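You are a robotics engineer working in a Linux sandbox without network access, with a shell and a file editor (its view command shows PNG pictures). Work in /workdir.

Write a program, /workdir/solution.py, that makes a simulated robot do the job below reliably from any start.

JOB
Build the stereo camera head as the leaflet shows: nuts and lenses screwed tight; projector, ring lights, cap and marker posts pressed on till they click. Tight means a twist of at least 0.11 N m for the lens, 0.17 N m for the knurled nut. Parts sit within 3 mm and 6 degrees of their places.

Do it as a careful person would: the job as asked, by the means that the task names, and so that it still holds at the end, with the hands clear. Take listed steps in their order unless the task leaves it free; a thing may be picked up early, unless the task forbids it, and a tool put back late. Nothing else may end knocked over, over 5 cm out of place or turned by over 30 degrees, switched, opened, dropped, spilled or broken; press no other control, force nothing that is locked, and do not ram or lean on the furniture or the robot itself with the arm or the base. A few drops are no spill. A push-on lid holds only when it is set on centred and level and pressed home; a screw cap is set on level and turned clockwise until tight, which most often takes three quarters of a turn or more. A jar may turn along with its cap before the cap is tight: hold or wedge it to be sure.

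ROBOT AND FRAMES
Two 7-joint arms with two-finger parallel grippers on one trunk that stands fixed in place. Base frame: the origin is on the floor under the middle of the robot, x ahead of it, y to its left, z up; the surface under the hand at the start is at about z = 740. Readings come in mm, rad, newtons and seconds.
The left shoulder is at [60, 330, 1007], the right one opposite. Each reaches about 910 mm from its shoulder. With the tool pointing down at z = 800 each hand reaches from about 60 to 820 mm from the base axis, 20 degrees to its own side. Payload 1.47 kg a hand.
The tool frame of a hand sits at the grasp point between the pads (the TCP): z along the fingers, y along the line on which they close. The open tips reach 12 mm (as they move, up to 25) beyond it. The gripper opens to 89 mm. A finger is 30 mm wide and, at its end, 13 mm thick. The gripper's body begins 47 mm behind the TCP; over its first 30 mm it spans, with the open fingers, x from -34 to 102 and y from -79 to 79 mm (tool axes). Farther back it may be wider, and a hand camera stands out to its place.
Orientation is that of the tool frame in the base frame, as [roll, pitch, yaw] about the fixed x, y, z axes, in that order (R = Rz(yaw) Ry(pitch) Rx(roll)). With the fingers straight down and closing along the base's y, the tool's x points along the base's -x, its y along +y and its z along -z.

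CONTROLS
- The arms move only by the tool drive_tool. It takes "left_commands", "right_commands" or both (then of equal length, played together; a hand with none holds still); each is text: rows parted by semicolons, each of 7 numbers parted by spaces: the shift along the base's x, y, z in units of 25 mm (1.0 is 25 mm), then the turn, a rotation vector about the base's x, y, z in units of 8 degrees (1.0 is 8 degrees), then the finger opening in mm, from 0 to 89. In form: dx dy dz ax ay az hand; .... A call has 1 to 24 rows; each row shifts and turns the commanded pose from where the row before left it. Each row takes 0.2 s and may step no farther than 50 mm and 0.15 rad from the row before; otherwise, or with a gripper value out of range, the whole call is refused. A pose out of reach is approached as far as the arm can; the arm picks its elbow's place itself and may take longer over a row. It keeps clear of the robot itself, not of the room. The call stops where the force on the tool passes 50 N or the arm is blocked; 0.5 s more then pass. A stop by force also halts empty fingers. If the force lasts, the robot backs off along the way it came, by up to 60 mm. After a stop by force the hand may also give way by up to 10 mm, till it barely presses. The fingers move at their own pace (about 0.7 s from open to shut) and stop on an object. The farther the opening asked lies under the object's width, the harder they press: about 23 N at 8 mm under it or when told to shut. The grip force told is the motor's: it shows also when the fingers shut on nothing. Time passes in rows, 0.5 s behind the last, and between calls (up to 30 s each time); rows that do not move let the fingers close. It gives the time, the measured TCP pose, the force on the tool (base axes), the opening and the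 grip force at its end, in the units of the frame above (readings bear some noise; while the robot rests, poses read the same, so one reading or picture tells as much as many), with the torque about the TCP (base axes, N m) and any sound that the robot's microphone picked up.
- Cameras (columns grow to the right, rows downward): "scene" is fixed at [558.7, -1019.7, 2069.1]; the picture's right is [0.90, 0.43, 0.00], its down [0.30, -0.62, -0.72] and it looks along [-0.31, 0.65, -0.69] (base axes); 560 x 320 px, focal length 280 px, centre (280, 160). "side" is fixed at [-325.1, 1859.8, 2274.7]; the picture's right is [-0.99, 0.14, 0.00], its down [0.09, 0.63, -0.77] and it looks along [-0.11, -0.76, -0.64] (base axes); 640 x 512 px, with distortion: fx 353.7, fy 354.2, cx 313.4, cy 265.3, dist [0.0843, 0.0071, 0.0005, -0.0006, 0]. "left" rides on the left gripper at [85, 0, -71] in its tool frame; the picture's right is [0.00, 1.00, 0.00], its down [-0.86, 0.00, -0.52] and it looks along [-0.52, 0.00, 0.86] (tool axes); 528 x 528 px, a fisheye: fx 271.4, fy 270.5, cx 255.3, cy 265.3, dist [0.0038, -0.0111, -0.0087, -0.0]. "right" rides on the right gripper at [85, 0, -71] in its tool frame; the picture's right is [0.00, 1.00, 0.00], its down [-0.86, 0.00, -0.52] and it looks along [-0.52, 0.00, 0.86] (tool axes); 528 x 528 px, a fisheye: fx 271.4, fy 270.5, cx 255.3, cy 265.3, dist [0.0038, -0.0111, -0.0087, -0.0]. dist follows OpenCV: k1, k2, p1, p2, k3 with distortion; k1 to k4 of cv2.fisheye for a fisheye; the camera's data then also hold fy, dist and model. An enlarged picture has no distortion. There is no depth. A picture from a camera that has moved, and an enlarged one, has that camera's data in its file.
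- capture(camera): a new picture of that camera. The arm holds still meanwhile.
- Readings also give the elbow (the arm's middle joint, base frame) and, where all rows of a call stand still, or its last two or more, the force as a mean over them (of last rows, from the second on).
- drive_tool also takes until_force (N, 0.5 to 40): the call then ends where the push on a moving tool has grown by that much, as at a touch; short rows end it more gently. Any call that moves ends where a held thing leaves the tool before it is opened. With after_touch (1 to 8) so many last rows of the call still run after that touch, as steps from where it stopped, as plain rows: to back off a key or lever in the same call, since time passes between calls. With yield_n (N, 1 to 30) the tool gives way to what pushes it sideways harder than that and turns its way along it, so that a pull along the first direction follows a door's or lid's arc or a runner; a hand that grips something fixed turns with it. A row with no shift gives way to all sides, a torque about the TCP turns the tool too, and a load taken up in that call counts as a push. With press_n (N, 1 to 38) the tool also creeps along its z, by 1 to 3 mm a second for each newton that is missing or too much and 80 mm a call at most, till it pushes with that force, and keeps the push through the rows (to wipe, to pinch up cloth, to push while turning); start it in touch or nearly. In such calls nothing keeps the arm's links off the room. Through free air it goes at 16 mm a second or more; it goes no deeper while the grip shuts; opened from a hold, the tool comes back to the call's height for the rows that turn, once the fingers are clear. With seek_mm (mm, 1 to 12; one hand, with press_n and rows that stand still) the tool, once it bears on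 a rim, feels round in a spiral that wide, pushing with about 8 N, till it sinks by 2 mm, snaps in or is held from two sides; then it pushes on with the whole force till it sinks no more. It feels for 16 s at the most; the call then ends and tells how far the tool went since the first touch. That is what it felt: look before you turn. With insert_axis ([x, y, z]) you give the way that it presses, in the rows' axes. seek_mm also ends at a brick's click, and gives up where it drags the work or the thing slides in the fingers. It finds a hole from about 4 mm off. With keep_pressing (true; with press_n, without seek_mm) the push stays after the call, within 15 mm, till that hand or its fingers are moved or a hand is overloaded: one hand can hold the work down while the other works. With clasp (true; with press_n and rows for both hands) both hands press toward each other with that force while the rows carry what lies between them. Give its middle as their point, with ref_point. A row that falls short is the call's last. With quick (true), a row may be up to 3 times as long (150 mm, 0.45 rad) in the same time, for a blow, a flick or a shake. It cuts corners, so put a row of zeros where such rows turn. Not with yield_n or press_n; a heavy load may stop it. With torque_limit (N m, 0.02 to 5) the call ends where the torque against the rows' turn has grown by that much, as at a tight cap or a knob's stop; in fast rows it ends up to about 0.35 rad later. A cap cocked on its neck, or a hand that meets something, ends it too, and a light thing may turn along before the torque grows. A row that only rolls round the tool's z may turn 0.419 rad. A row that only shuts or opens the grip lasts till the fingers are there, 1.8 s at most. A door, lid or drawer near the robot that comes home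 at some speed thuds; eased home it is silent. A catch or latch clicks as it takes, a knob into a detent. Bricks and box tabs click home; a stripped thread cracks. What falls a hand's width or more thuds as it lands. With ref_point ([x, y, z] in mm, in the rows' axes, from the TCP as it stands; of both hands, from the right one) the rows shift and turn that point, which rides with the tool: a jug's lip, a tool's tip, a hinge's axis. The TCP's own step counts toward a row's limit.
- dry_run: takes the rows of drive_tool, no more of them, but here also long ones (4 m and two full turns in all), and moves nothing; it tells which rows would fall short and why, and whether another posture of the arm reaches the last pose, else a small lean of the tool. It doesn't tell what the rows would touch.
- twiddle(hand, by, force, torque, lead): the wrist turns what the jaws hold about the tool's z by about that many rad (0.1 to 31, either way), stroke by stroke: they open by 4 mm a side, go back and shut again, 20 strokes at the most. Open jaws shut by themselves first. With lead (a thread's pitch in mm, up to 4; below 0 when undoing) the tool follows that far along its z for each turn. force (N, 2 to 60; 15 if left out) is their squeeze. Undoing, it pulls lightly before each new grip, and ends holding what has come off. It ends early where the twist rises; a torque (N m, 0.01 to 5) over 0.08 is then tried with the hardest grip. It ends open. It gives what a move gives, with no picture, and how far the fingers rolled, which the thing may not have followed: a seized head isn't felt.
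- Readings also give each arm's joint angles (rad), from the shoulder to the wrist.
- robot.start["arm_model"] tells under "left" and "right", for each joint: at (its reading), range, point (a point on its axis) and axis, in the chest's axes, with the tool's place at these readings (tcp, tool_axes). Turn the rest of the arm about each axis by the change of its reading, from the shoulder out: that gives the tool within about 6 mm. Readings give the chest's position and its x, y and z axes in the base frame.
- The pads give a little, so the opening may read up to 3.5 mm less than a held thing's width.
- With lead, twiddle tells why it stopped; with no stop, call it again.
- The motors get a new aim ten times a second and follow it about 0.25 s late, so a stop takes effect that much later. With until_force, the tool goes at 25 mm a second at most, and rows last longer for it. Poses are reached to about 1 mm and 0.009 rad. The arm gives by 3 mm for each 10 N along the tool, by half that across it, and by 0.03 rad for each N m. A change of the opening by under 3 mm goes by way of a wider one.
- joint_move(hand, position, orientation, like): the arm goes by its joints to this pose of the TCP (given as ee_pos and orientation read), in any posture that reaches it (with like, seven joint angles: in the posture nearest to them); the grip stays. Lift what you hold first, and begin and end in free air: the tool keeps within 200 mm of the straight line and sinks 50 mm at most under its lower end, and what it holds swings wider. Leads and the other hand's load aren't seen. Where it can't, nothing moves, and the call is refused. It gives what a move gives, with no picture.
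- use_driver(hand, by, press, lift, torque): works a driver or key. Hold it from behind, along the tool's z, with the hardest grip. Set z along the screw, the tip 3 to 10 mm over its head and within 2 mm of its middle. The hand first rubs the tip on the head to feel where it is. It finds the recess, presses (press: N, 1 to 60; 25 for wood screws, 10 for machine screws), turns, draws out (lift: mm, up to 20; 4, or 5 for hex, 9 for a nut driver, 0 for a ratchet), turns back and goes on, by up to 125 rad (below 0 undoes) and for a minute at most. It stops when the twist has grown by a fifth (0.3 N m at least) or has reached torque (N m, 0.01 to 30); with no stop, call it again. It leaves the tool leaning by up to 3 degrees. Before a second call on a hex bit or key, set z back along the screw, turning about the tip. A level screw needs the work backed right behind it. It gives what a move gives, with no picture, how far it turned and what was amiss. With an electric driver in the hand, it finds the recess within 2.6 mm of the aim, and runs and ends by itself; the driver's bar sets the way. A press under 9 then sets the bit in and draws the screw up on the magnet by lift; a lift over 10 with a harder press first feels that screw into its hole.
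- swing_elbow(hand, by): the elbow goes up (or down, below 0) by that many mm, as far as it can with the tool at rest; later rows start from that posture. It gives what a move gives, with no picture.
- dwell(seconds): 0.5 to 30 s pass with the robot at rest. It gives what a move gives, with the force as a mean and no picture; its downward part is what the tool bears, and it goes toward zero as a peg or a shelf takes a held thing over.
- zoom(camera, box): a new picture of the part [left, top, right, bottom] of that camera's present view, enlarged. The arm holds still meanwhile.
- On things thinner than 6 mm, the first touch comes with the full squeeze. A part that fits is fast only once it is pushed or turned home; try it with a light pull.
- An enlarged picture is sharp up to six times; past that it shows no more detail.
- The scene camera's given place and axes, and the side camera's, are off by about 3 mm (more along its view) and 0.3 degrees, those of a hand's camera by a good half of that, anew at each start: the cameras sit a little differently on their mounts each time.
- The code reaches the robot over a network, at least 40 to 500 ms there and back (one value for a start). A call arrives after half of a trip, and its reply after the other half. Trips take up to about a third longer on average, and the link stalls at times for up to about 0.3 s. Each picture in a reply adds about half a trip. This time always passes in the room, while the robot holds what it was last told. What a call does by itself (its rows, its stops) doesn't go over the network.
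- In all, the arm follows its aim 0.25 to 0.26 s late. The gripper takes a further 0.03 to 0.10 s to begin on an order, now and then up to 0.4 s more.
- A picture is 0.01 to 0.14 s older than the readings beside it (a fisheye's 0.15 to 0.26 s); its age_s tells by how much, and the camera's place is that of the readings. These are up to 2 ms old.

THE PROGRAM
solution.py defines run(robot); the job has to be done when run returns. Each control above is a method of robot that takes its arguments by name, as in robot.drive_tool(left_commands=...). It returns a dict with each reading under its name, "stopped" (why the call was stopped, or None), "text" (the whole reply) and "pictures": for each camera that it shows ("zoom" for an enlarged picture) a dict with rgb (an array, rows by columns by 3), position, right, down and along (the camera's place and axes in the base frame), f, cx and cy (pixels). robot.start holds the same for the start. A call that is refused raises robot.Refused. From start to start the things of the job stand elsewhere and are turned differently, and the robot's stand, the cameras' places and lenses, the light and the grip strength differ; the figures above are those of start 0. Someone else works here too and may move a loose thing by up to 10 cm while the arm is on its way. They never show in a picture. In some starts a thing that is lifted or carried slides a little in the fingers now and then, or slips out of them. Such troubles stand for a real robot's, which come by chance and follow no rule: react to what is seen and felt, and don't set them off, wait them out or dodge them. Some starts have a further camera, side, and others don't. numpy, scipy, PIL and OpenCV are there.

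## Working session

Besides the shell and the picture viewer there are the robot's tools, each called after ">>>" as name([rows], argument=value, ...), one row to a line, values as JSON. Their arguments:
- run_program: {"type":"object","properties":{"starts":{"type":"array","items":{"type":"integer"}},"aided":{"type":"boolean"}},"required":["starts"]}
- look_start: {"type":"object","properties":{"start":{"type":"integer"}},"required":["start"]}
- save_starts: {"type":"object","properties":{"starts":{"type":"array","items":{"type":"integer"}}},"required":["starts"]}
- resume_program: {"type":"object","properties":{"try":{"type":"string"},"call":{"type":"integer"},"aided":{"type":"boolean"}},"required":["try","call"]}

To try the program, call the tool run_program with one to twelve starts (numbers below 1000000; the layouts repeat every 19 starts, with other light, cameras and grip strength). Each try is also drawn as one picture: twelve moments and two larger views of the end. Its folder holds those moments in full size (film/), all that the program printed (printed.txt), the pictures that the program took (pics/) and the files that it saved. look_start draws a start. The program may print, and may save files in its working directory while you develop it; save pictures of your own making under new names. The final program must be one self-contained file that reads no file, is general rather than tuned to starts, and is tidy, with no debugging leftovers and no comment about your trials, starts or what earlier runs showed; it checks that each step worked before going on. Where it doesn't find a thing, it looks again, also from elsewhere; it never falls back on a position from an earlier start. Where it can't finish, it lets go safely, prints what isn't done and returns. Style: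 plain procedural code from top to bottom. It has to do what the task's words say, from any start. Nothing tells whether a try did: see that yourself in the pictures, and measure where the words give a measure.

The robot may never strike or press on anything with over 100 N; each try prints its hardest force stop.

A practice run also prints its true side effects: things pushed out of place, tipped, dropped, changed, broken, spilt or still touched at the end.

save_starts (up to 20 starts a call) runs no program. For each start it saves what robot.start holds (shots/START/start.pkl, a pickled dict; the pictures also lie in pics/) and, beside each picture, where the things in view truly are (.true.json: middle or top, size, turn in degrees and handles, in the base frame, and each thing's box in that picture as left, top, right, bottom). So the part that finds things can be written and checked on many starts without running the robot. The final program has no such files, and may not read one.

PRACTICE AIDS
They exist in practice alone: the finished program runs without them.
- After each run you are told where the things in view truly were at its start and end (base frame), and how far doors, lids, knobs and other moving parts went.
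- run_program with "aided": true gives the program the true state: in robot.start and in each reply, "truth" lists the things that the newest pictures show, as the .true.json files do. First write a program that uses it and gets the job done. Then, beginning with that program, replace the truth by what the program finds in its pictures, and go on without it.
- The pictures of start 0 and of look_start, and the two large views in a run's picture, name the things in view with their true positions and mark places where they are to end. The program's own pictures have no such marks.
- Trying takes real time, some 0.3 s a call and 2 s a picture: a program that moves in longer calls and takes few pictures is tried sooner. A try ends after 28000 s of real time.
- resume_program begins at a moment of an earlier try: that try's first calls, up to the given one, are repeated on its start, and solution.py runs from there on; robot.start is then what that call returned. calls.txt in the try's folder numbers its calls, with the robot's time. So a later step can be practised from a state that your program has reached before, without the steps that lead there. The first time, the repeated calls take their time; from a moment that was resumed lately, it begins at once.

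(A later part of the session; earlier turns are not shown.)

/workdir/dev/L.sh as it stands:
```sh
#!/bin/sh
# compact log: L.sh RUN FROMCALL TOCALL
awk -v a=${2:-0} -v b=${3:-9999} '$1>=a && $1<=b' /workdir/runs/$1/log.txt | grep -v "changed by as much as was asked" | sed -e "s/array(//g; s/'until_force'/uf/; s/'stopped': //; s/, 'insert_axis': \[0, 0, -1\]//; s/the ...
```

>>> run_program(starts=[400,401,402,403,404,405,406,407,408,409], aided=true)

```text
start 400: the program ran to its end; ended at 868 s after 476 calls; force stops 0; side effects: none; picture: runs/037_start400/film.png
truly, at the start (base frame, mm): face plate middle [696.0, -49.0, 744.0], turned -95.0 degrees; camera module middle [573.0, 181.0, 761.0], turned -66.0 degrees; camera module middle [539.0, -236.0, 761.0], turned -160.0 degrees; dot projector middle [388.0, 311.0, 765.0], turned 79.0 degrees; diffuser cap middle [450.0, -119.0, 746.0], turned 88.0 degrees; lens middle [619.0, 255.0, 759.0], turned -58.0 degrees; ring light middle [465.0, 245.0, 747.0], turned 0.0 degrees; knurled nut middle [763.0, 245.0, 748.0], turned 171.0 degrees; lens middle [569.0, -413.0, 759.0], turned -94.0 degrees; ring light middle [696.0, -261.0, 747.0], turned 68.0 degrees; knurled nut middle [459.0, -218.0, 748.0], turned 133.0 degrees; marker post middle [410.0, 50.0, 789.0], turned 90.0 degrees; marker post middle [410.0, -10.0, 789.0], turned 90.0 degrees; marker post middle [410.0, -70.0, 789.0], turned 90.0 degrees; stereo head body middle [545.0, -10.0, 767.0], turned -90.0 degrees
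truly, at the end (base frame, mm): face plate middle [545.0, -8.0, 782.0], turned -90.0 degrees; camera module middle [544.0, 55.0, 769.0], turned -89.0 degrees; camera module middle [544.0, -73.0, 769.0], turned -89.0 degrees; dot projector middle [544.0, -9.0, 773.0], turned 90.0 degrees; diffuser cap middle [544.0, -9.0, 795.0], turned -167.0 degrees; lens middle [544.0, 55.0, 805.0], turned -71.0 degrees; ring light middle [545.0, 56.0, 794.0], turned -20.0 degrees; knurled nut middle [552.0, 111.0, 795.0], turned 98.0 degrees; lens middle [544.0, -73.0, 805.0], turned -63.0 degrees; ring light middle [545.0, -72.0, 794.0], turned 84.0 degrees; knurled nut middle [552.0, -129.0, 795.0], turned 126.0 degrees; marker post middle [494.0, 91.0, 789.0], turned 105.0 degrees; marker post middle [494.0, -119.0, 789.0], turned 75.0 degrees; marker post middle [594.0, -39.0, 789.0], turned 74.0 degrees; red plug middle [395.0, -518.0, 747.0], turned 0.0 degrees; white plug middle [484.0, -565.0, 746.0], turned 0.0 degrees
Trying again: the nut is not where it was.
The stereo camera head is built.

start 401: the program ran to its end; ended at 3924 s after 1629 calls; force stops 0; side effects: none; picture: runs/037_start401/film.png
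truly, at the start (base frame, mm): face plate middle [617.0, -70.0, 744.0], turned 92.0 degrees; camera module middle [362.0, 140.0, 761.0], turned -52.0 degrees; camera module middle [458.0, -305.0, 761.0], turned 78.0 degrees; dot projector middle [643.0, 110.0, 765.0], turned 36.0 degrees; diffuser cap middle [364.0, -420.0, 746.0], turned 129.0 degrees; lens middle [439.0, 184.0, 759.0], turned -12.0 degrees; ring light middle [705.0, 193.0, 747.0], turned -118.0 degrees; knurled nut middle [447.0, 118.0, 748.0], turned 156.0 degrees; lens middle [535.0, -321.0, 759.0], turned -46.0 degrees; ring light middle [657.0, -268.0, 747.0], turned 152.0 degrees; knurled nut middle [656.0, -368.0, 748.0], turned 141.0 degrees; marker post middle [360.0, -50.0, 789.0], turned 90.0 degrees; marker post middle [360.0, -110.0, 789.0], turned 90.0 degrees; marker post middle [360.0, -170.0, 789.0], turned 90.0 degrees; stereo head body middle [495.0, -110.0, 767.0], turned -90.0 degrees
truly, at the end (base frame, mm): face plate middle [493.0, -111.0, 782.0], turned -91.0 degrees; camera module middle [493.0, -47.0, 769.0], turned -89.0 degrees; camera module middle [492.0, -175.0, 769.0], turned 91.0 degrees; dot projector middle [493.0, -111.0, 773.0], turned 89.0 degrees; diffuser cap middle [493.0, -111.0, 795.0], turned 174.0 degrees; lens middle [493.0, -47.0, 805.0], turned -26.0 degrees; ring light middle [493.0, -47.0, 794.0], turned -149.0 degrees; knurled nut middle [502.0, 9.0, 795.0], turned 119.0 degrees; lens middle [492.0, -175.0, 805.0], turned -15.0 degrees; ring light middle [492.0, -175.0, 794.0], turned 166.0 degrees; knurled nut middle [500.0, -231.0, 795.0], turned 153.0 degrees; marker post middle [360.0, -50.0, 789.0], turned 90.0 degrees; marker post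 middle [355.0, 130.0, 748.0], turned 180.0 degrees; marker post middle [542.0, -141.0, 789.0], turned 89.0 degrees; stereo head body middle [493.0, -111.0, 767.0], turned -90.0 degrees; red plug middle [345.0, -618.0, 747.0], turned 0.0 degrees
Trying again: the projector slipped out of the fingers.
Trying again: the marker post hangs askew in the fingers.
Trying again: the marker post slipped out of the fingers.
Trying again: there is no way to grip the marker post.
Trying again: the marker post slipped out of the fingers.
Trying again: there is no way to grip the marker post.
Trying again: there is no way to grip the marker post.
Trying again: there is no way to grip the marker post.
Trying again: there is no way to grip the marker post.
Trying again: there is no way to grip the marker post.
Trying again: there is no way to grip the marker post.
Trying again: there is no way to grip the marker post.
Not done: marker post, marker post.

start 402: the program ran to its end; ended at 1123 s after 595 calls; force stops 0; side effects: none; picture: runs/037_start402/film.png
truly, at the start (base frame, mm): face plate middle [736.0, 71.0, 744.0], turned -78.0 degrees; camera module middle [476.0, 245.0, 761.0], turned -76.0 degrees; camera module middle [494.0, -229.0, 761.0], turned -55.0 degrees; dot projector middle [512.0, 363.0, 765.0], turned -70.0 degrees; diffuser cap middle [731.0, -155.0, 746.0], turned 158.0 degrees; lens middle [550.0, 235.0, 759.0], turned 8.0 degrees; ring light middle [651.0, 306.0, 747.0], turned 72.0 degrees; knurled nut middle [729.0, 264.0, 748.0], turned -154.0 degrees; lens middle [765.0, -224.0, 759.0], turned 133.0 degrees; ring light middle [536.0, -367.0, 747.0], turned 34.0 degrees; knurled nut middle [527.0, -138.0, 748.0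], turned -88.0 degrees; marker post middle [460.0, 100.0, 789.0], turned 90.0 degrees; marker post middle [460.0, 40.0, 789.0], turned 90.0 degrees; marker post middle [460.0, -20.0, 789.0], turned 90.0 degrees; stereo head body middle [595.0, 40.0, 767.0], turned -90.0 degrees; red plug middle [445.0, -468.0, 747.0], turned 0.0 degrees
truly, at the end (base frame, mm): face plate middle [587.0, 30.0, 782.0], turned -92.0 degrees; camera module middle [588.0, 94.0, 769.0], turned -91.0 degrees; camera module middle [584.0, -34.0, 769.0], turned 0.0 degrees; dot projector middle [586.0, 30.0, 773.0], turned -92.0 degrees; diffuser cap middle [586.0, 30.0, 795.0], turned 172.0 degrees; lens middle [588.0, 94.0, 805.0], turned -8.0 degrees; ring light middle [589.0, 94.0, 794.0], turned 40.0 degrees; knurled nut middle [598.0, 149.0, 795.0], turned 120.0 degrees; lens middle [584.0, -34.0, 805.0], turned 163.0 degrees; ring light middle [585.0, -34.0, 794.0], turned 62.0 degrees; knurled nut middle [590.0, -90.0, 795.0], turned -111.0 degrees; marker post middle [540.0, 131.0, 789.0], turned 88.0 degrees; marker post middle [533.0, -79.0, 789.0], turned 73.0 degrees; marker post middle [635.0, -2.0, 789.0], turned 73.0 degrees; red plug middle [445.0, -468.0, 747.0], turned 0.0 degrees; white plug middle [534.0, -515.0, 746.0], turned 0.0 degrees
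Trying again: the nut is not where it was put.
The stereo camera head is built.

start 403: the program ran to its end; ended at 839 s after 443 calls; force stops 0; side effects: none; picture: runs/037_start403/film.png
truly, at the start (base frame, mm): face plate middle [561.0, 89.0, 744.0], turned -89.0 degrees; camera module middle [553.0, 299.0, 761.0], turned 16.0 degrees; camera module middle [304.0, -190.0, 761.0], turned -18.0 degrees; dot projector middle [375.0, 370.0, 765.0], turned 148.0 degrees; diffuser cap middle [590.0, -90.0, 746.0], turned -110.0 degrees; lens middle [393.0, 265.0, 759.0], turned 172.0 degrees; ring light middle [673.0, 182.0, 747.0], turned -96.0 degrees; knurled nut middle [461.0, 262.0, 748.0], turned -99.0 degrees; lens middle [539.0, -249.0, 759.0], turned -177.0 degrees; ring light middle [382.0, -88.0, 747.0], turned -90.0 degrees; knurled nut middle [407.0, -191.0, 748.0], turned 73.0 degrees; marker post middle [310.0, 150.0, 789.0], turned 90.0 degrees; marker post middle [310.0, 90.0, 789.0], turned 90.0 degrees; marker post middle [310.0, 30.0, 789.0], turned 90.0 degrees; stereo head body middle [445.0, 90.0, 767.0], turned -90.0 degrees
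truly, at the end (base frame, mm): face plate middle [443.0, 91.0, 782.0], turned -90.0 degrees; camera module middle [444.0, 154.0, 769.0], turned 1.0 degrees; camera module middle [443.0, 26.0, 769.0], turned 1.0 degrees; dot projector middle [444.0, 90.0, 773.0], turned 89.0 degrees; diffuser cap middle [444.0, 90.0, 795.0], turned -81.0 degrees; lens middle [444.0, 154.0, 805.0], turned 158.0 degrees; ring light middle [443.0, 155.0, 794.0], turned -112.0 degrees; knurled nut middle [452.0, 210.0, 795.0], turned -89.0 degrees; lens middle [443.0, 26.0, 805.0], turned -146.0 degrees; ring light middle [443.0, 27.0, 794.0], turned -90.0 degrees; knurled nut middle [451.0, -30.0, 795.0], turned 66.0 degrees; marker post middle [394.0, 191.0, 789.0], turned 105.0 degrees; marker post middle [393.0, -19.0, 789.0], turned 89.0 degrees; marker post middle [494.0, 60.0, 789.0], turned 119.0 degrees; yellow plug middle [472.0, -408.0, 746.0], turned 0.0 degrees; red plug middle [295.0, -418.0, 747.0], turned 0.0 degrees
The stereo camera head is built.

start 404: the program ran to its end; ended at 885 s after 448 calls; force stops 0; side effects: none; picture: runs/037_start404/film.png
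truly, at the start (base frame, mm): face plate middle [622.0, 176.0, 744.0], turned -96.0 degrees; camera module middle [700.0, 353.0, 761.0], turned -113.0 degrees; camera module middle [347.0, -288.0, 761.0], turned 155.0 degrees; dot projector middle [451.0, 379.0, 765.0], turned -25.0 degrees; diffuser cap middle [485.0, -110.0, 746.0], turned 131.0 degrees; lens middle [394.0, 215.0, 759.0], turned -153.0 degrees; ring light middle [403.0, 301.0, 747.0], turned 55.0 degrees; knurled nut middle [469.0, 302.0, 748.0], turned 180.0 degrees; lens middle [409.0, -145.0, 759.0], turned 107.0 degrees; ring light middle [566.0, -110.0, 747.0], turned -157.0 degrees; knurled nut middle [445.0, -201.0, 748.0], turned -148.0 degrees; marker post middle [360.0, 150.0, 789.0], turned 90.0 degrees; marker post middle [360.0, 90.0, 789.0], turned 90.0 degrees; marker post middle [360.0, 30.0, 789.0], turned 90.0 degrees; stereo head body middle [495.0, 90.0, 767.0], turned -90.0 degrees; leaflet middle [849.0, -10.0, 873.0], turned -82.0 degrees
truly, at the end (base frame, mm): face plate middle [495.0, 89.0, 782.0], turned -90.0 degrees; camera module middle [495.0, 153.0, 769.0], turned -178.0 degrees; camera module middle [496.0, 25.0, 769.0], turned -178.0 degrees; dot projector middle [495.0, 89.0, 773.0], turned -90.0 degrees; diffuser cap middle [495.0, 89.0, 795.0], turned 146.0 degrees; lens middle [495.0, 153.0, 805.0], turned -151.0 degrees; ring light middle [495.0, 153.0, 794.0], turned 40.0 degrees; knurled nut middle [502.0, 209.0, 795.0], turned 129.0 degrees; lens middle [496.0, 25.0, 805.0], turned 124.0 degrees; ring light middle [496.0, 25.0, 794.0], turned -141.0 degrees; knurled nut middle [504.0, -31.0, 795.0], turned -147.0 degrees; marker post middle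 [445.0, 189.0, 789.0], turned 90.0 degrees; marker post middle [446.0, -21.0, 789.0], turned 91.0 degrees; marker post middle [545.0, 59.0, 789.0], turned 105.0 degrees; red plug middle [345.0, -418.0, 747.0], turned 0.0 degrees; white plug middle [434.0, -465.0, 746.0], turned 0.0 degrees
The stereo camera head is built.

start 405: the program ran to its end; ended at 912 s after 463 calls; force stops 0; side effects: none; picture: runs/037_start405/film.png
truly, at the start (base frame, mm): face plate middle [668.0, 57.0, 744.0], turned -95.0 degrees; camera module middle [461.0, 201.0, 761.0], turned -96.0 degrees; camera module middle [602.0, -204.0, 761.0], turned 87.0 degrees; dot projector middle [611.0, 332.0, 765.0], turned 83.0 degrees; diffuser cap middle [592.0, 46.0, 746.0], turned 71.0 degrees; lens middle [541.0, 281.0, 759.0], turned -58.0 degrees; ring light middle [627.0, 254.0, 747.0], turned -135.0 degrees; knurled nut middle [378.0, 189.0, 748.0], turned -64.0 degrees; lens middle [622.0, -272.0, 759.0], turned -144.0 degrees; ring light middle [493.0, -258.0, 747.0], turned -69.0 degrees; knurled nut middle [332.0, -388.0, 748.0], turned -172.0 degrees; marker post middle [360.0, 50.0, 789.0], turned 90.0 degrees; marker post middle [360.0, -10.0, 789.0], turned 90.0 degrees; marker post middle [360.0, -70.0, 789.0], turned 90.0 degrees; stereo head body middle [495.0, -10.0, 767.0], turned -90.0 degrees
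truly, at the end (base frame, mm): face plate middle [492.0, -5.0, 782.0], turned -89.0 degrees; camera module middle [491.0, 59.0, 769.0], turned -89.0 degrees; camera module middle [492.0, -69.0, 769.0], turned 91.0 degrees; dot projector middle [492.0, -6.0, 773.0], turned 90.0 degrees; diffuser cap middle [492.0, -6.0, 795.0], turned 57.0 degrees; lens middle [491.0, 59.0, 805.0], turned -85.0 degrees; ring light middle [492.0, 59.0, 794.0], turned -149.0 degrees; knurled nut middle [499.0, 114.0, 795.0], turned -88.0 degrees; lens middle [492.0, -69.0, 805.0], turned -128.0 degrees; ring light middle [493.0, -69.0, 794.0], turned -55.0 degrees; knurled nut middle [500.0, -126.0, 795.0], turned -161.0 degrees; marker post middle [441.0, 94.0, 789.0], turned 105.0 degrees; marker post middle [442.0, -116.0, 789.0], turned 75.0 degrees; marker post middle [542.0, -35.0, 789.0], turned 75.0 degrees; red plug middle [345.0, -518.0, 747.0], turned 0.0 degrees; yellow plug middle [522.0, -508.0, 746.0], turned 0.0 degrees
Trying again: the lens is not where it was.
The stereo camera head is built.

start 406: the program ran to its end; ended at 1390 s after 586 calls; force stops 0; side effects: none; picture: runs/037_start406/film.png
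truly, at the start (base frame, mm): face plate middle [662.0, -9.0, 744.0], turned 69.0 degrees; camera module middle [453.0, 308.0, 761.0], turned 152.0 degrees; camera module middle [383.0, -55.0, 761.0], turned 111.0 degrees; dot projector middle [387.0, 261.0, 765.0], turned -161.0 degrees; diffuser cap middle [597.0, -195.0, 746.0], turned 148.0 degrees; lens middle [372.0, 431.0, 759.0], turned -176.0 degrees; ring light middle [683.0, 261.0, 747.0], turned 116.0 degrees; knurled nut middle [526.0, 363.0, 748.0], turned 58.0 degrees; lens middle [394.0, -251.0, 759.0], turned -98.0 degrees; ring light middle [392.0, -145.0, 747.0], turned 111.0 degrees; knurled nut middle [401.0, 104.0, 748.0], turned -63.0 degrees; marker post middle [360.0, 150.0, 789.0], turned 90.0 degrees; marker post middle [360.0, 90.0, 789.0], turned 90.0 degrees; marker post middle [360.0, 30.0, 789.0], turned 90.0 degrees; stereo head body middle [495.0, 90.0, 767.0], turned -90.0 degrees; yellow plug middle [522.0, -408.0, 746.0], turned 0.0 degrees
truly, at the end (base frame, mm): face plate middle [493.0, 83.0, 782.0], turned -89.0 degrees; camera module middle [493.0, 147.0, 769.0], turned 92.0 degrees; camera module middle [495.0, 20.0, 769.0], turned 93.0 degrees; dot projector middle [494.0, 84.0, 773.0], turned 91.0 degrees; diffuser cap middle [494.0, 84.0, 795.0], turned 179.0 degrees; lens middle [493.0, 147.0, 805.0], turned 141.0 degrees; ring light middle [492.0, 147.0, 794.0], turned 102.0 degrees; knurled nut middle [500.0, 204.0, 795.0], turned 24.0 degrees; lens middle [495.0, 20.0, 805.0], turned 50.0 degrees; ring light middle [494.0, 19.0, 794.0], turned 129.0 degrees; knurled nut middle [504.0, -36.0, 795.0], turned 178.0 degrees; marker post middle [442.0, 183.0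, 789.0], turned 91.0 degrees; marker post middle [446.0, -27.0, 789.0], turned 91.0 degrees; marker post middle [545.0, 54.0, 789.0], turned 106.0 degrees; red plug middle [345.0, -418.0, 747.0], turned 0.0 degrees; white plug middle [434.0, -465.0, 746.0], turned 0.0 degrees
Trying again: the projector slipped out of the fingers.
Trying again: the lens slipped out of the fingers.
The stereo camera head is built.

start 407: the program ran to its end; ended at 884 s after 514 calls; force stops 0; side effects: none; picture: runs/037_start407/film.png
truly, at the start (base frame, mm): face plate middle [737.0, -101.0, 744.0], turned -96.0 degrees; camera module middle [409.0, 232.0, 761.0], turned 85.0 degrees; camera module middle [393.0, -228.0, 761.0], turned -54.0 degrees; dot projector middle [441.0, 312.0, 765.0], turned -143.0 degrees; diffuser cap middle [649.0, -7.0, 746.0], turned 154.0 degrees; lens middle [503.0, 298.0, 759.0], turned 47.0 degrees; ring light middle [696.0, 165.0, 747.0], turned -83.0 degrees; knurled nut middle [525.0, 352.0, 748.0], turned -87.0 degrees; lens middle [476.0, -345.0, 759.0], turned -49.0 degrees; ring light middle [424.0, -100.0, 747.0], turned -8.0 degrees; knurled nut middle [451.0, -163.0, 748.0], turned 88.0 degrees; marker post middle [410.0, 100.0, 789.0], turned 90.0 degrees; marker post middle [410.0, 40.0, 789.0], turned 90.0 degrees; marker post middle [410.0, -20.0, 789.0], turned 90.0 degrees; stereo head body middle [545.0, 40.0, 767.0], turned -90.0 degrees; red plug middle [395.0, -468.0, 747.0], turned 0.0 degrees
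truly, at the end (base frame, mm): face plate middle [540.0, 43.0, 782.0], turned -89.0 degrees; camera module middle [539.0, 107.0, 769.0], turned 92.0 degrees; camera module middle [542.0, -22.0, 769.0], turned 3.0 degrees; dot projector middle [540.0, 42.0, 773.0], turned -89.0 degrees; diffuser cap middle [540.0, 42.0, 795.0], turned 154.0 degrees; lens middle [539.0, 107.0, 805.0], turned 33.0 degrees; ring light middle [539.0, 107.0, 794.0], turned -97.0 degrees; knurled nut middle [546.0, 163.0, 795.0], turned -101.0 degrees; lens middle [542.0, -22.0, 805.0], turned -16.0 degrees; ring light middle [541.0, -21.0, 794.0], turned 8.0 degrees; knurled nut middle [551.0, -77.0, 795.0], turned 57.0 degrees; marker post middle [489.0, 141.0, 789.0], turned 106.0 degrees; marker post middle [493.0, -69.0, 789.0], turned 76.0 degrees; marker post middle [591.0, 13.0, 789.0], turned 76.0 degrees; red plug middle [395.0, -468.0, 747.0], turned 0.0 degrees; white plug middle [484.0, -515.0, 746.0], turned 0.0 degrees
The stereo camera head is built.

start 408: the program ran to its end; ended at 811 s after 462 calls; force stops 0; side effects: none; picture: runs/037_start408/film.png
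truly, at the start (base frame, mm): face plate middle [706.0, 97.0, 744.0], turned -115.0 degrees; camera module middle [719.0, 297.0, 761.0], turned -143.0 degrees; camera module middle [779.0, -238.0, 761.0], turned 85.0 degrees; dot projector middle [409.0, 247.0, 765.0], turned -8.0 degrees; diffuser cap middle [474.0, -215.0, 746.0], turned -85.0 degrees; lens middle [544.0, 283.0, 759.0], turned 31.0 degrees; ring light middle [380.0, 172.0, 747.0], turned -173.0 degrees; knurled nut middle [631.0, 298.0, 748.0], turned 82.0 degrees; lens middle [513.0, -147.0, 759.0], turned 114.0 degrees; ring light middle [462.0, -354.0, 747.0], turned -97.0 degrees; knurled nut middle [418.0, -247.0, 748.0], turned -163.0 degrees; marker post middle [410.0, 100.0, 789.0], turned 90.0 degrees; marker post middle [410.0, 40.0, 789.0], turned 90.0 degrees; marker post middle [410.0, -20.0, 789.0], turned 90.0 degrees; stereo head body middle [545.0, 40.0, 767.0], turned -90.0 degrees
truly, at the end (base frame, mm): face plate middle [543.0, 39.0, 782.0], turned -90.0 degrees; camera module middle [544.0, 103.0, 769.0], turned -178.0 degrees; camera module middle [544.0, -24.0, 769.0], turned 180.0 degrees; dot projector middle [544.0, 39.0, 773.0], turned -90.0 degrees; diffuser cap middle [544.0, 39.0, 795.0], turned -70.0 degrees; lens middle [544.0, 103.0, 805.0], turned 17.0 degrees; ring light middle [543.0, 103.0, 794.0], turned -143.0 degrees; knurled nut middle [552.0, 159.0, 795.0], turned 50.0 degrees; lens middle [544.0, -24.0, 805.0], turned 129.0 degrees; ring light middle [543.0, -25.0, 794.0], turned -67.0 degrees; knurled nut middle [552.0, -81.0, 795.0], turned -166.0 degrees; marker post middle [494.0, 139.0, 789.0], turned 105.0 degrees; marker post middle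 [494.0, -71.0, 789.0], turned 75.0 degrees; marker post middle [594.0, 9.0, 789.0], turned 75.0 degrees; red plug middle [395.0, -468.0, 747.0], turned 0.0 degrees; white plug middle [484.0, -515.0, 746.0], turned 0.0 degrees
The stereo camera head is built.

start 409: the program ran to its end; ended at 824 s after 441 calls; force stops 0; side effects: none; picture: runs/037_start409/film.png
truly, at the start (base frame, mm): face plate middle [558.0, 62.0, 744.0], turned -89.0 degrees; camera module middle [329.0, 292.0, 761.0], turned 175.0 degrees; camera module middle [389.0, -203.0, 761.0], turned 130.0 degrees; dot projector middle [321.0, -138.0, 765.0], turned 93.0 degrees; diffuser cap middle [323.0, -200.0, 746.0], turned 175.0 degrees; lens middle [340.0, 178.0, 759.0], turned 140.0 degrees; ring light middle [458.0, 264.0, 747.0], turned -142.0 degrees; knurled nut middle [272.0, 123.0, 748.0], turned -128.0 degrees; lens middle [361.0, -415.0, 759.0], turned 174.0 degrees; ring light middle [509.0, -218.0, 747.0], turned 10.0 degrees; knurled nut middle [392.0, -292.0, 748.0], turned 4.0 degrees; marker post middle [310.0, 50.0, 789.0], turned 90.0 degrees; marker post middle [310.0, -10.0, 789.0], turned 90.0 degrees; marker post middle [310.0, -70.0, 789.0], turned 90.0 degrees; stereo head body middle [445.0, -10.0, 767.0], turned -90.0 degrees; yellow plug middle [472.0, -508.0, 746.0], turned 0.0 degrees
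truly, at the end (base frame, mm): face plate middle [444.0, -11.0, 782.0], turned -90.0 degrees; camera module middle [444.0, 52.0, 769.0], turned 180.0 degrees; camera module middle [444.0, -75.0, 769.0], turned -179.0 degrees; dot projector middle [444.0, -11.0, 773.0], turned 90.0 degrees; diffuser cap middle [444.0, -11.0, 795.0], turned -169.0 degrees; lens middle [444.0, 52.0, 805.0], turned 125.0 degrees; ring light middle [444.0, 53.0, 794.0], turned -171.0 degrees; knurled nut middle [452.0, 109.0, 795.0], turned -137.0 degrees; lens middle [444.0, -75.0, 805.0], turned -125.0 degrees; ring light middle [444.0, -75.0, 794.0], turned 41.0 degrees; knurled nut middle [452.0, -131.0, 795.0], turned 15.0 degrees; marker post middle [394.0, 89.0, 789.0], turned 105.0 degrees; marker post middle [394.0, -121.0, 789.0], turned 60.0 degrees; marker post middle [494.0, -41.0, 789.0], turned 90.0 degrees; yellow plug middle [472.0, -508.0, 746.0], turned 0.0 degrees; red plug middle [295.0, -518.0, 747.0], turned 0.0 degrees
The stereo camera head is built.
```

```bash
cd /workdir; ls runs | tail -30; grep -n "==\|back off" runs/037_start401/log.txt | head -80
```

```text
032_start308
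032_start309
032_start310
032_start311
032_start312
032_start313
033_start311
034_start306
034_start309
035_start314
035_start315
035_start316
035_start317
035_start318
035_start319
035_start320
035_start321
035_start322
035_start323
036_start315
037_start400
037_start401
037_start402
037_start403
037_start404
037_start405
037_start406
037_start407
037_start408
037_start409
1:   3     7 == projector (0, 0)
9:  46   138 !! back off  the projector slipped out of the fingers score 0.8 [([555.0, 41.0, 758.0], 90)]
38: 120   349 == camera module (0, -64)
53: 141   374 == camera module (0, 64)
70: 164   411 == face plate (0, 0)
88: 187   450 == nut (8, -120.3)
114: 237   558 == nut (8, 120.3)
139: 287   667 == lens (0, -64)
165: 330   748 == lens (0, 64)
189: 373   838 == cap (0, 0)
208: 397   869 == ring light (0, -64)
227: 421   900 == ring light (0, 64)
244: 445   932 == marker post (50, -30)
257: 468   979 !! back off  the marker post hangs askew in the fingers score 0.49 [([360.0, -50.0, 789.0], 0), ([360.0, -110.0, 789.0], 0), ([542.0, -142.0, 823.0], 2)]
277: 509  1040 == marker post (-50, -110)
282: 522  1062 !! back off  the marker post slipped out of the fingers score 0.77 [([360.0, -50.0, 789.0], 0), ([376.0, -131.0, 755.0], 101), ([542.0, -141.0, 789.0], 0)]
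321: 655  1392 !! back off  there is no way to grip the marker post score 0.72 [([360.0, -50.0, 789.0], 0), ([572.0, -51.0, 748.0], 88), ([542.0, -141.0, 789.0], 0)]
337: 718  1568 !! back off  the marker post slipped out of the fingers score 0.74 [([360.0, -50.0, 789.0], 0), ([574.0, -49.0, 748.0], 88), ([542.0, -141.0, 789.0], 0)]
376: 849  1875 !! back off  there is no way to grip the marker post score 0.67 [([360.0, -50.0, 789.0], 0), ([352.0, 129.0, 748.0], 88), ([542.0, -141.0, 789.0], 0)]
415: 976  2180 !! back off  there is no way to grip the marker post score 0.67 [([360.0, -50.0, 789.0], 0), ([355.0, 130.0, 748.0], 88), ([542.0, -141.0, 789.0], 0)]
454:1108  2520 !! back off  there is no way to grip the marker post score 0.65 [([360.0, -50.0, 789.0], 0), ([355.0, 112.0, 748.0], 88), ([542.0, -141.0, 789.0], 0)]
493:1237  2865 !! back off  there is no way to grip the marker post score 0.67 [([360.0, -50.0, 789.0], 0), ([354.0, 131.0, 748.0], 88), ([542.0, -141.0, 789.0], 0)]
532:1367  3200 !! back off  there is no way to grip the marker post score 0.63 [([360.0, -50.0, 789.0], 0), ([354.0, 110.0, 748.0], 88), ([542.0, -141.0, 789.0], 0)]
571:1496  3521 !! back off  there is no way to grip the marker post score 0.66 [([360.0, -50.0, 789.0], 0), ([355.0, 129.0, 748.0], 88), ([542.0, -141.0, 789.0], 0)]
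610:1626  3907 !! back off  there is no way to grip the marker post score 0.68 [([360.0, -50.0, 789.0], 0), ([355.0, 130.0, 748.0], 88), ([542.0, -141.0, 789.0], 0)]
```

```bash
cd /workdir; cat dev/M.sh; cat build.sh; wc -l src/*.py; grep -n "^def " src/b_head.py
```

```text
#!/bin/sh
/workdir/dev/L.sh "$@" | grep -v " rel \| body 0\| seat \|  thing 0\| thing 0\| load 0\|inspect\|entered True\|pushed True\|the force on\|twidd\| stock \|it sank and\|raked \[0. 0. 0\|parked\|snap\|tight True\|torque_limit" | sed -e 's/np.float64//g'
#!/bin/sh
cd /workdir
if [ "$1" = final ]; then cat src/a_head.py src/b_head.py > solution.py; else cat src/a_head.py src/b_head.py dev/diag.py > solution.py; fi
python3 -c "import ast;ast.parse(open('/workdir/solution.py').read())" && wc -l solution.py
  553 src/a_head.py
 1216 src/b_head.py
 1769 total
5:def assembly():
10:def seat_of(name, spot):
14:def middle_of(spec, place):
18:def solid_corners(form):
28:def map_cells(points):
33:def pieces(but=None):
39:def pieces_near(place, but=None):
43:def share_buried(spec, place):
54:def height_map(but=None, margin=0.0):
65:def height_maps(but):
69:def height_at(heights, points):
74:def room_under(points, place, heights):
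80:def box_points(box, spacing):
86:def hand_points(*gaps):
92:def part_points(name):
97:def shoulder_of(hand):
101:def arm_span(hand, tool):
107:def spare_reach(hand, tool):
112:def wrist_bend(hand, tool):
120:def within_reach(hand, tool, spare, bend=0.0):
131:def yaw_of(tool):
135:def bearing(hand, tool):
140:def wrist_turn(hand, tool):
147:def call(control, **arguments):
157:def tool_pose(hand):
162:def gap_of(hand):
166:def joints_of(hand):
170:def row(shift, spin, opening):
174:def play(hand, rows, goal, **options):
193:def shake_out(hand, thing):
203:def drive(hand, *path, opening=None, stride=45.0, pause=0, **options):
217:def set_fingers(hand, opening):
221:def route(hand, goal):
235:def cross(hand, goal, opening=None):
257:def is_over(hand, goal):
261:def winding(hand):
266:def park(hand):
283:def travel(hand, goal, opening=None, must_arrive=True):
299:def make_way_for(hand):
303:def nearer_hand(point):
307:def zoom(hand, box):
312:def look(hand, centre, radius):
326:def look_from(hand, centre, radius, wrist, distance, slant):
341:def new_search(views, area, cell):
345:def survey(offset):
356:def sightings(spec, search, count, height=0, least=0.12):
368:def right_way_round(spec, place, views):
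376:def resting_leeway(place):
381:def known(name):
385:def lacking(name):
390:def forget(thing):
394:def note_parts(search):
405:def note_fixtures(search):
420:def calibrate():
427:def laid_flat(place):
431:def lowest_point(form, place):
435:def attitudes(spec):
445:def lying(spec, attitude, foot):
451:def is_steady(attitude):
455:def props_for(spec):
460:def hunt(name, search, feet):
477:def settle(spec, guess, views):
485:def look_round(point, radius, distance, half):
491:def look_alikes(spec, place):
500:def best_pose(name, search, guess):
519:def aligned(view, form, place):
525:def share_of_lamps(place, views):
535:def examine(name, place):
546:def examine_suspects(name, search, feet):
557:def seat_view(name, spot, offset=0):
566:def look_on_seat(name, spot, offset):
579:def on_seat(name, spot):
584:def matches(thing, others):
590:def trace(lost, spot, offset):
598:def take_stock(name, spot):
627:def measure_body(view, form):
637:def measure_thing(hand, thing):
650:def inspect(view, thing, spot):
676:def grips(name, fallen):
703:def shaft_grips():
713:def strain(hand, tool):
725:def withdrawn(tool, height):
731:def crowding(tool, width, maps):
741:def is_in_view(hand, tool, thing, heights):
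747:def plan_move(things, targets, straight=False):
775:def landing(hand, name, grip, targets, maps):
788:def seat_ends(spec, grip, seat):
793:def table_ends(spec, grip, spots):
813:def handy_turn(spec, spot, maps):
825:def free_spots(thing):
844:def take(plan):
869:def tool_for(hand, place):
874:def held_pose(hand):
878:def measure_load(hand, view):
892:def let_go(hand, opening):
900:def set_down(hand, place, opening):
907:def drag(thing):
931:def pull_plate_closer(thing):
964:def aim_at_seat(hand, name, spot, turned):
991:def height_over(hand, home):
995:def touch_down(hand, home):
1013:def enter(hand, home):
1027:def push_home(hand, home, gently=False):
1043:def roll(hand, clockwise, sink, opening):
1051:def screw_tight(hand, home, opening):
1079:def fetch(name, spot):
1107:def put_on(name, spot):
1123:def fasten(thing, spot):
1137:def back_off():
1154:def finish(thing, spot):
1169:def install(name, spot):
1186:def begin(robot):
1195:def clear_hands():
1205:def run(robot):
```

```bash
cd /workdir; sed -n 660,965p src/b_head.py
```

```text
    expected = thing.pose[2, 3] - seat[2, 3]
    heights = sorted(np.arange(0, spec.rim - spec.seat + 3, 2.5), key=lambda height: abs(height - expected))
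    starts = [pose(seat[:3, 3] + UP * height, thing.pose[:3, :3]) for height in heights]
    thing.pose, score = best_fit(spec.shape, [*starts, thing.pose], view, leeway_of(4, 4, 4, 3, 3, 3), 3.0)
    if score < 0.5:
        raise Trouble(f"the {thing.name} is not where it was put")
    if apart(thing.pose, seat) > (4.5 if spec.pitch else 2.7) or tilt(thing.pose) > 5:
        return None
    centred = pose((*seat[:2, 3], thing.pose[2, 3]), turn("z", heading(thing.pose)))
    thing.pose = fit(spec.shape, centred, [view], leeway_of(0.15, 0.15, 3, 0, 0, 2), 2.0)
    return thing.pose[2, 3] - seat[2, 3]


# ------------------------------------------------------------------ choosing a grip

@lru_cache(maxsize=None)
def grips(name, fallen):
    """Ways to grip a part: the tool's pose in the part's frame, the width held, and a cost.
    A fallen part may be gripped from any side, but not by the narrow foot with its thread;
    a fallen plate needs a deep grip."""
    spec, result = KINDS[name], []
    height, depth = spec.hold
    from_below = spec.size[2] - height + 4 * bool(spec.pitch)
    offsets, leans = (0, -7, 7), (0, -7, 7, -14, 14, -22, 22, -30, 30, -38, 38, -46, 46, -54, 54, -62, 62)
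    if is_long(spec):
        offsets, height = (0, -20, 20, -40, 40), height - 5 * fallen
    elif fallen:
        offsets, leans = (0, -6, 6, -11, 11), np.arange(-180, 181, 7.5)
    for yaw, lean, offset, share in product(range(0, 360, 90 if spec.symmetry else 15), leans, offsets, (1, 0.65, 0.3)):
        width = 2 * spec.size[0 if yaw % 180 else 1]
        if width < 75:
            attitude = fingers_down(yaw, lean)
            level = from_below if abs(lean) > 100 and spec.shape is not POST else height
            tip = UP * level + attitude @ (offset, 0, share * depth)
            if is_long(spec):
                tip = np.array([0, offset, level - share * depth + 15 * abs(attitude[2, 0])])
            tool = pose(tip - attitude[:, 2] * tip_reach(width), attitude)
            result.append(Record(pose=tool, width=width, lean=lean, offset=offset,
                                 family=(yaw % (spec.symmetry or 15), lean, offset, share),
                                 cost=14 * abs(offset) / offsets[-1] + 20 * (1 - share)))
    return result + shaft_grips() if fallen and spec.shape is POST else result


def shaft_grips():
    """Ways to grip a lying post by its shaft, good only for laying it down elsewhere."""
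    result = []
    for yaw, lean, height in product(range(0, 360, 15), (-105, -90, -75, 75, 90, 105), (15, 28, 40)):
        attitude = fingers_down(yaw, lean)
        result.append(Record(pose=pose(UP * height + attitude[:, 2] * (3 - tip_reach(14)), attitude), width=14,
                             lean=lean, offset=0, family=("shaft", lean, height), cost=20 - height / 4))
    return result


def strain(hand, tool):
    """How awkward a pose is for an arm; infinite if it can't be counted on."""
    across, sloping = (-SIDE[hand] * apply(tool, [(0, 0, 0), (0, 0, -200)])[:, 1]).max(), abs(tool[2, 1])
    if across > 190 or sloping > 0.77 or tool[2, 2] > -0.45:
        return np.inf
    spare, wrist = spare_reach(hand, raised(tool, 30)), wrist_turn(hand, tool)
    if spare < 14 or not 45 < wrist < 335 or wrist_bend(hand, tool) < 12:
        return np.inf
    return (0.5 * (180 - tilt(tool)) + 50 * sloping + 0.6 * max(50 - spare, 0) + 0.03 * abs(wrist - 130)
            + 0.04 * max(across + 60, 0))


def withdrawn(tool, height):
    """The tool drawn back to a greater height, square to the line on which its fingers close."""
    way = UP - tool[2, 1] * tool[:3, 1]
    return shifted(tool, height * way / way[2])


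def crowding(tool, width, maps):
    """How tight the room is for the hand in this pose, and how far it may open there."""
    for heights, (_, leeway, cost) in zip(maps, MARGINS):
        opening = round(width + 2 * leeway)
        way = [tool] if abs(tool[2, 1]) < 0.1 else [withdrawn(tool, height) for height in (0, 20, 50)]
        if all(room_under(hand_points(opening, round(width)), place, heights) > 0.6 for place in way):
            return cost, opening
    return np.inf, None


def is_in_view(hand, tool, thing, heights):
    """Whether the hand's camera has a free view of the part from just over this pose."""
    eye = (withdrawn(tool, 20) @ state.hands[hand].mount)[:3, 3]
    return room_under(np.linspace(middle_of(KINDS[thing.name], thing.pose), eye, 30)[4:], np.eye(4), heights) > 0


def plan_move(things, targets, straight=False):
    """Chooses one of the things, rather the first, and a hand and a grip with which it can be brought
    to one of the targets. Doubt, after troubles, lets other choices than the easiest have their turn."""
    options, best, landings, chance = [], None, {}, np.random.default_rng(int(state.doubt))
    for number, thing in enumerate(things):
        maps = height_maps(thing)
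        for hand, grip in product(SIDE, grips(thing.name, tilt(thing.pose) > 10)):
            if not (straight and (grip.lean or grip.offset)):
                cost = grip.cost + strain(hand, thing.pose @ grip.pose) + 30 * number + state.doubt * chance.random()
                options.append((cost, number, hand, grip, maps))
    for cost, number, hand, grip, maps in sorted(options, key=lambda option: option[0]):
        if cost >= (best.cost if best else np.inf):
            break
        thing = things[number]
        tightness, opening = crowding(thing.pose @ grip.pose, grip.width, maps)
        if opening is None:
            continue
        tightness += 0 if is_in_view(hand, thing.pose @ grip.pose, thing, maps[-1]) else 50
        key = number, hand, grip.family
        if key not in landings:
            landings[key] = landing(hand, thing.name, grip, targets, maps)
        if landings[key] and cost + tightness + landings[key].cost < (best.cost if best else np.inf):
            end = landings[key]
            best = Record(cost=cost + tightness + end.cost, thing=thing, hand=hand, grip=grip, opening=opening,
                          target=end.tool @ np.linalg.inv(grip.pose), release=end.opening)
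    return best


def landing(hand, name, grip, targets, maps):
    """The best tool pose in which a part held in this grip can be set on one of the targets."""
    on_table, best = targets[0][2, 3] == state.table, None
    ends = table_ends(KINDS[name], grip, targets) if on_table else seat_ends(KINDS[name], grip, targets[0])
    for cost, tool in sorted(((cost + strain(hand, tool), tool) for cost, tool in ends), key=lambda end: end[0]):
        if cost >= (best.cost if best else np.inf):
            break
        tightness, opening = crowding(tool, grip.width, maps)
        if cost + tightness < (best.cost if best else np.inf):
            best = Record(cost=cost + tightness, tool=tool, opening=opening)
    return best


def seat_ends(spec, grip, seat):
    """The tool poses, each after its cost, in which a held part sits on a seat."""
    return [(0, seat @ pose((0, 0, 0), turn("z", yaw)) @ grip.pose) for yaw in range(0, 360, spec.symmetry or 15)]


def table_ends(spec, grip, spots):
    """The tool poses, each after its cost, in which a held part is put on one of the spots: standing,
    so little tilted that it rights itself, on its side with its top along the spot's x, or upside down."""
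    if is_long(spec):
        return [(0, spot @ pose((0, 0, 0), turn("z", yaw)) @ grip.pose) for spot in spots for yaw in (0, 180)]
    ends, harmless = [], 0.5 * np.degrees(np.arctan(2 * spec.size[0] / spec.size[2]))
    ways = [(90, 0, 150), (90, 3, 190), (100, 3, 210), (180, 0, 350)]
    if spec.shape is not POST:
        ways += [(0, 0, 0), (harmless / 2, 0, 20), (harmless, 0, 45)]
    for slant, gap, cost in ways:
        attitude = fingers_down(0, grip.lean - np.copysign(slant, grip.lean))
        if attitude[2, 2] < -0.45:
            part = pose((0, 0, 0), attitude) @ np.linalg.inv(grip.pose)
            tool = pose(-np.r_[middle_of(spec, part)[:2], lowest_point(spec.shape, part) - gap], attitude)
            for spot, yaw in product(spots, range(0, 360, 45)):
                turned = pose((0, 0, 0), turn("z", yaw))
                ends.append((cost + 60 * (slant > 45) * (1 - (turned @ part)[0, 2]), spot @ turned @ tool))
    return ends


def handy_turn(spec, spot, maps):
    """The spot, turned so that a part lying on it with its top along x is easiest to grip
    at a slant, after the cost of that grip."""
    options, width = [], 2 * spec.size[0]
    for hand, yaw, attitude in product(SIDE, range(0, 360, 30), (fingers_down(0, 45), fingers_down(180, -45))):
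        place, tip = spot @ pose((0, 0, 0), turn("z", yaw)), (spec.hold[0] - spec.size[2] / 2, 0, 14)
        tool = place @ pose(tip - attitude[:, 2] * tip_reach(width), attitude)
        if strain(hand, tool) < np.inf:
            options.append((strain(hand, tool) + crowding(tool, width, maps)[0], place))
    return min(options, key=lambda option: option[0], default=(np.inf, spot))


def free_spots(thing):
    """Upright poses on the table near the body where there is room for a part and a hand."""
    spec, points = KINDS[thing.name], part_points(thing.name)
    spots = [laid_flat(state.body @ pose((x, y, 0))) for x in range(-140, 161, 20) for y in range(-240, 241, 20)]
    for margin in (32, 14):
        heights = height_map(thing, margin)
        free = [spot for spot in spots if room_under(points, spot, heights) > -1]
        free = sorted(free, key=lambda spot: abs(spot[1, 3]) + 0.5 * spot[0, 3])[:60:5]
        if free and is_long(spec):
            return free
        if free:
            maps = height_maps(thing)
            turned = [handy_turn(spec, spot, maps) for spot in free]
            return [spot for cost, spot in turned if cost < np.inf] or free
    raise Trouble(f"there is no room to put the {thing.name} down")


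# ------------------------------------------------------------------ handling parts

def take(plan):
    """Goes to a part, watching that it stays in place, and grips it."""
    hand, thing, grip = plan.hand, plan.thing, plan.grip
    planned = thing.pose
    top = apply(thing.pose, part_points(thing.name))[:, 2].max()
    over = top + 5 - apply(thing.pose @ grip.pose, hand_points(plan.opening))[:, 2].min()
    make_way_for(hand)
    travel(hand, withdrawn(thing.pose @ grip.pose, over + 25), plan.opening)
    for height in (over, 3):
        measure_thing(hand, thing)
        if apart(planned, thing.pose) > 8:
            raise Trouble(f"the {thing.name} has moved")
        if drive(hand, withdrawn(thing.pose @ grip.pose, height), stride=4, until_force=5):
            raise Trouble(f"the fingers met something on their way to the {thing.name}")
    drive(hand, thing.pose @ grip.pose, stride=2, until_force=5)
    set_fingers(hand, grip.width - FIRM_GRIP)
    if not -4.5 < gap_of(hand) - grip.width < 2.5:
        set_fingers(hand, plan.opening)
        raise Trouble(f"the fingers did not get the {thing.name}")
    if not is_long(KINDS[thing.name]):
        set_fingers(hand, gap_of(hand) - LIGHT_GRIP)
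    miss = apply(np.linalg.inv(tool_pose(hand)), (thing.pose @ grip.pose)[:3, 3])
    state.hands[hand].load = Record(thing=thing, hold=pose(miss * (1, 0, 1)) @ np.linalg.inv(grip.pose))


def tool_for(hand, place):
    """The tool pose that brings the held part to this place."""
    return place @ np.linalg.inv(state.hands[hand].load.hold)


def held_pose(hand):
    return tool_pose(hand) @ state.hands[hand].load.hold


def measure_load(hand, view):
    """Measures how the part sits in the fingers, where it may have slid down and tilted."""
    load = state.hands[hand].load
    spec = KINDS[load.thing.name]
    starts = [raised(held_pose(hand), -sunk) for sunk in (0, 2.5, 5, 7.5, 10)]
    for leeway in (leeway_of(0.15, 1.5, 4, 3, 4, 3), leeway_of(4, 1.5, 4, 5, 8, 3)):
        place, score = best_fit(spec.shape, starts, view, leeway, 3.0, enough=0.75,
                                axes=turn("z", yaw_of(tool_pose(hand))), pivot=UP * spec.hold[0])
        if score > 0.55:
            load.hold = np.linalg.inv(tool_pose(hand)) @ place
            return
    raise Trouble(f"the {load.thing.name} hangs askew in the fingers")


def let_go(hand, opening):
    arm = state.hands[hand]
    if arm.load:
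        arm.load.thing.pose, arm.load = held_pose(hand), None
    set_fingers(hand, opening)
    drive(hand, raised(arm.aim, 30), stride=10)


def set_down(hand, place, opening):
    """Stands the held part on the table."""
    travel(hand, raised(tool_for(hand, place), 20))
    drive(hand, raised(tool_for(hand, place), -4), stride=2, until_force=3)
    let_go(hand, opening)


def drag(thing):
    """Draws a part that can't be gripped toward free room, with shut fingertips pressed on it."""
    points, middle = apply(thing.pose, part_points(thing.name)), middle_of(KINDS[thing.name], thing.pose)
    top = points[np.linalg.norm((points - middle)[:, :2], axis=1) < 16, 2].max()
    maps, options = height_maps(thing), []
    for cos, sin in zip(*round_trip(16)):
        way = np.array([cos, sin, 0])
        clutter = np.mean([height_at(maps[0], points + step * way) for step in (15, 30, 45, 60)]) - state.table
        outside = max(abs(middle[0] + 48 * cos - state.body[0, 3]) - 160, 0)
        for hand, yaw in product(SIDE, range(0, 360, 30)):
            tool = pose((*middle[:2], top + tip_reach(0)), fingers_down(yaw))
            cost = sum(strain(hand, place) + crowding(place, 0, maps)[0] for place in (tool, shifted(tool, 48 * way)))
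            options.append((cost + 20 * clutter + 5 * outside, hand, tool, way))
    cost, hand, tool, way = min(options, key=lambda option: option[0])
    if cost == np.inf:
        raise Trouble(f"there is no way to get at the {thing.name}")
    make_way_for(hand)
    travel(hand, raised(tool, 20), 0)
    drive(hand, raised(tool, -12), stride=2, until_force=2)
    drive(hand, shifted(state.hands[hand].aim, 48 * way), stride=2.05, press_n=4)
    drive(hand, raised(state.hands[hand].aim, 40), stride=10)
    thing.pose = shifted(thing.pose, 45 * way)


def pull_plate_closer(thing):
    """Rakes the plate toward the robot with leaning fingertips if it lies too far out."""
    hand = nearer_hand(thing.pose[:3, 3])
    outward = thing.pose[:3, 0] * np.sign(thing.pose[0, 0])
    upright = pose(thing.pose[:3, 3] + UP * 50, fingers_down(0))
    heights, pull = height_map(thing, 8), 0
    while spare_reach(hand, shifted(upright, -pull * outward)) < 45 and pull < 120:
        ahead = shifted(thing.pose, -(pull + 22) * outward)
        if room_under(part_points(thing.name), ahead, heights) < -2:
            break
        pull += 4
    if pull < 15:
        return
    attitude = fingers_down(np.degrees(np.arctan2(-outward[1], -outward[0])), 35)

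    def rake(beyond):
        edge = thing.pose[:3, 3] * (1, 1, 0) + (29 + beyond) * outward + UP * (state.table + 2)
        return pose(edge - attitude @ (-15, 0, tip_reach(70)), attitude)

    make_way_for(hand)
    travel(hand, raised(rake(16), 50), 70)
    for height in (18, 0):
        measure_thing(hand, thing)
        drive(hand, raised(rake(16), height), stride=3, until_force=4)
    start = tool_pose(hand)
    drive(hand, rake(4 - pull), stride=5, until_force=12)
    thing.pose = shifted(thing.pose, -outward * max(apart(start, tool_pose(hand)) - 12, 0))
    drive(hand, shifted(state.hands[hand].aim, 5 * outward + 45 * UP), stride=10)
    measure_thing(hand, thing)


# ------------------------------------------------------------------ building

def aim_at_seat(hand, name, spot, turned):
    """Holds the part over its place and measures both in the same pictures. Gives the pose
```

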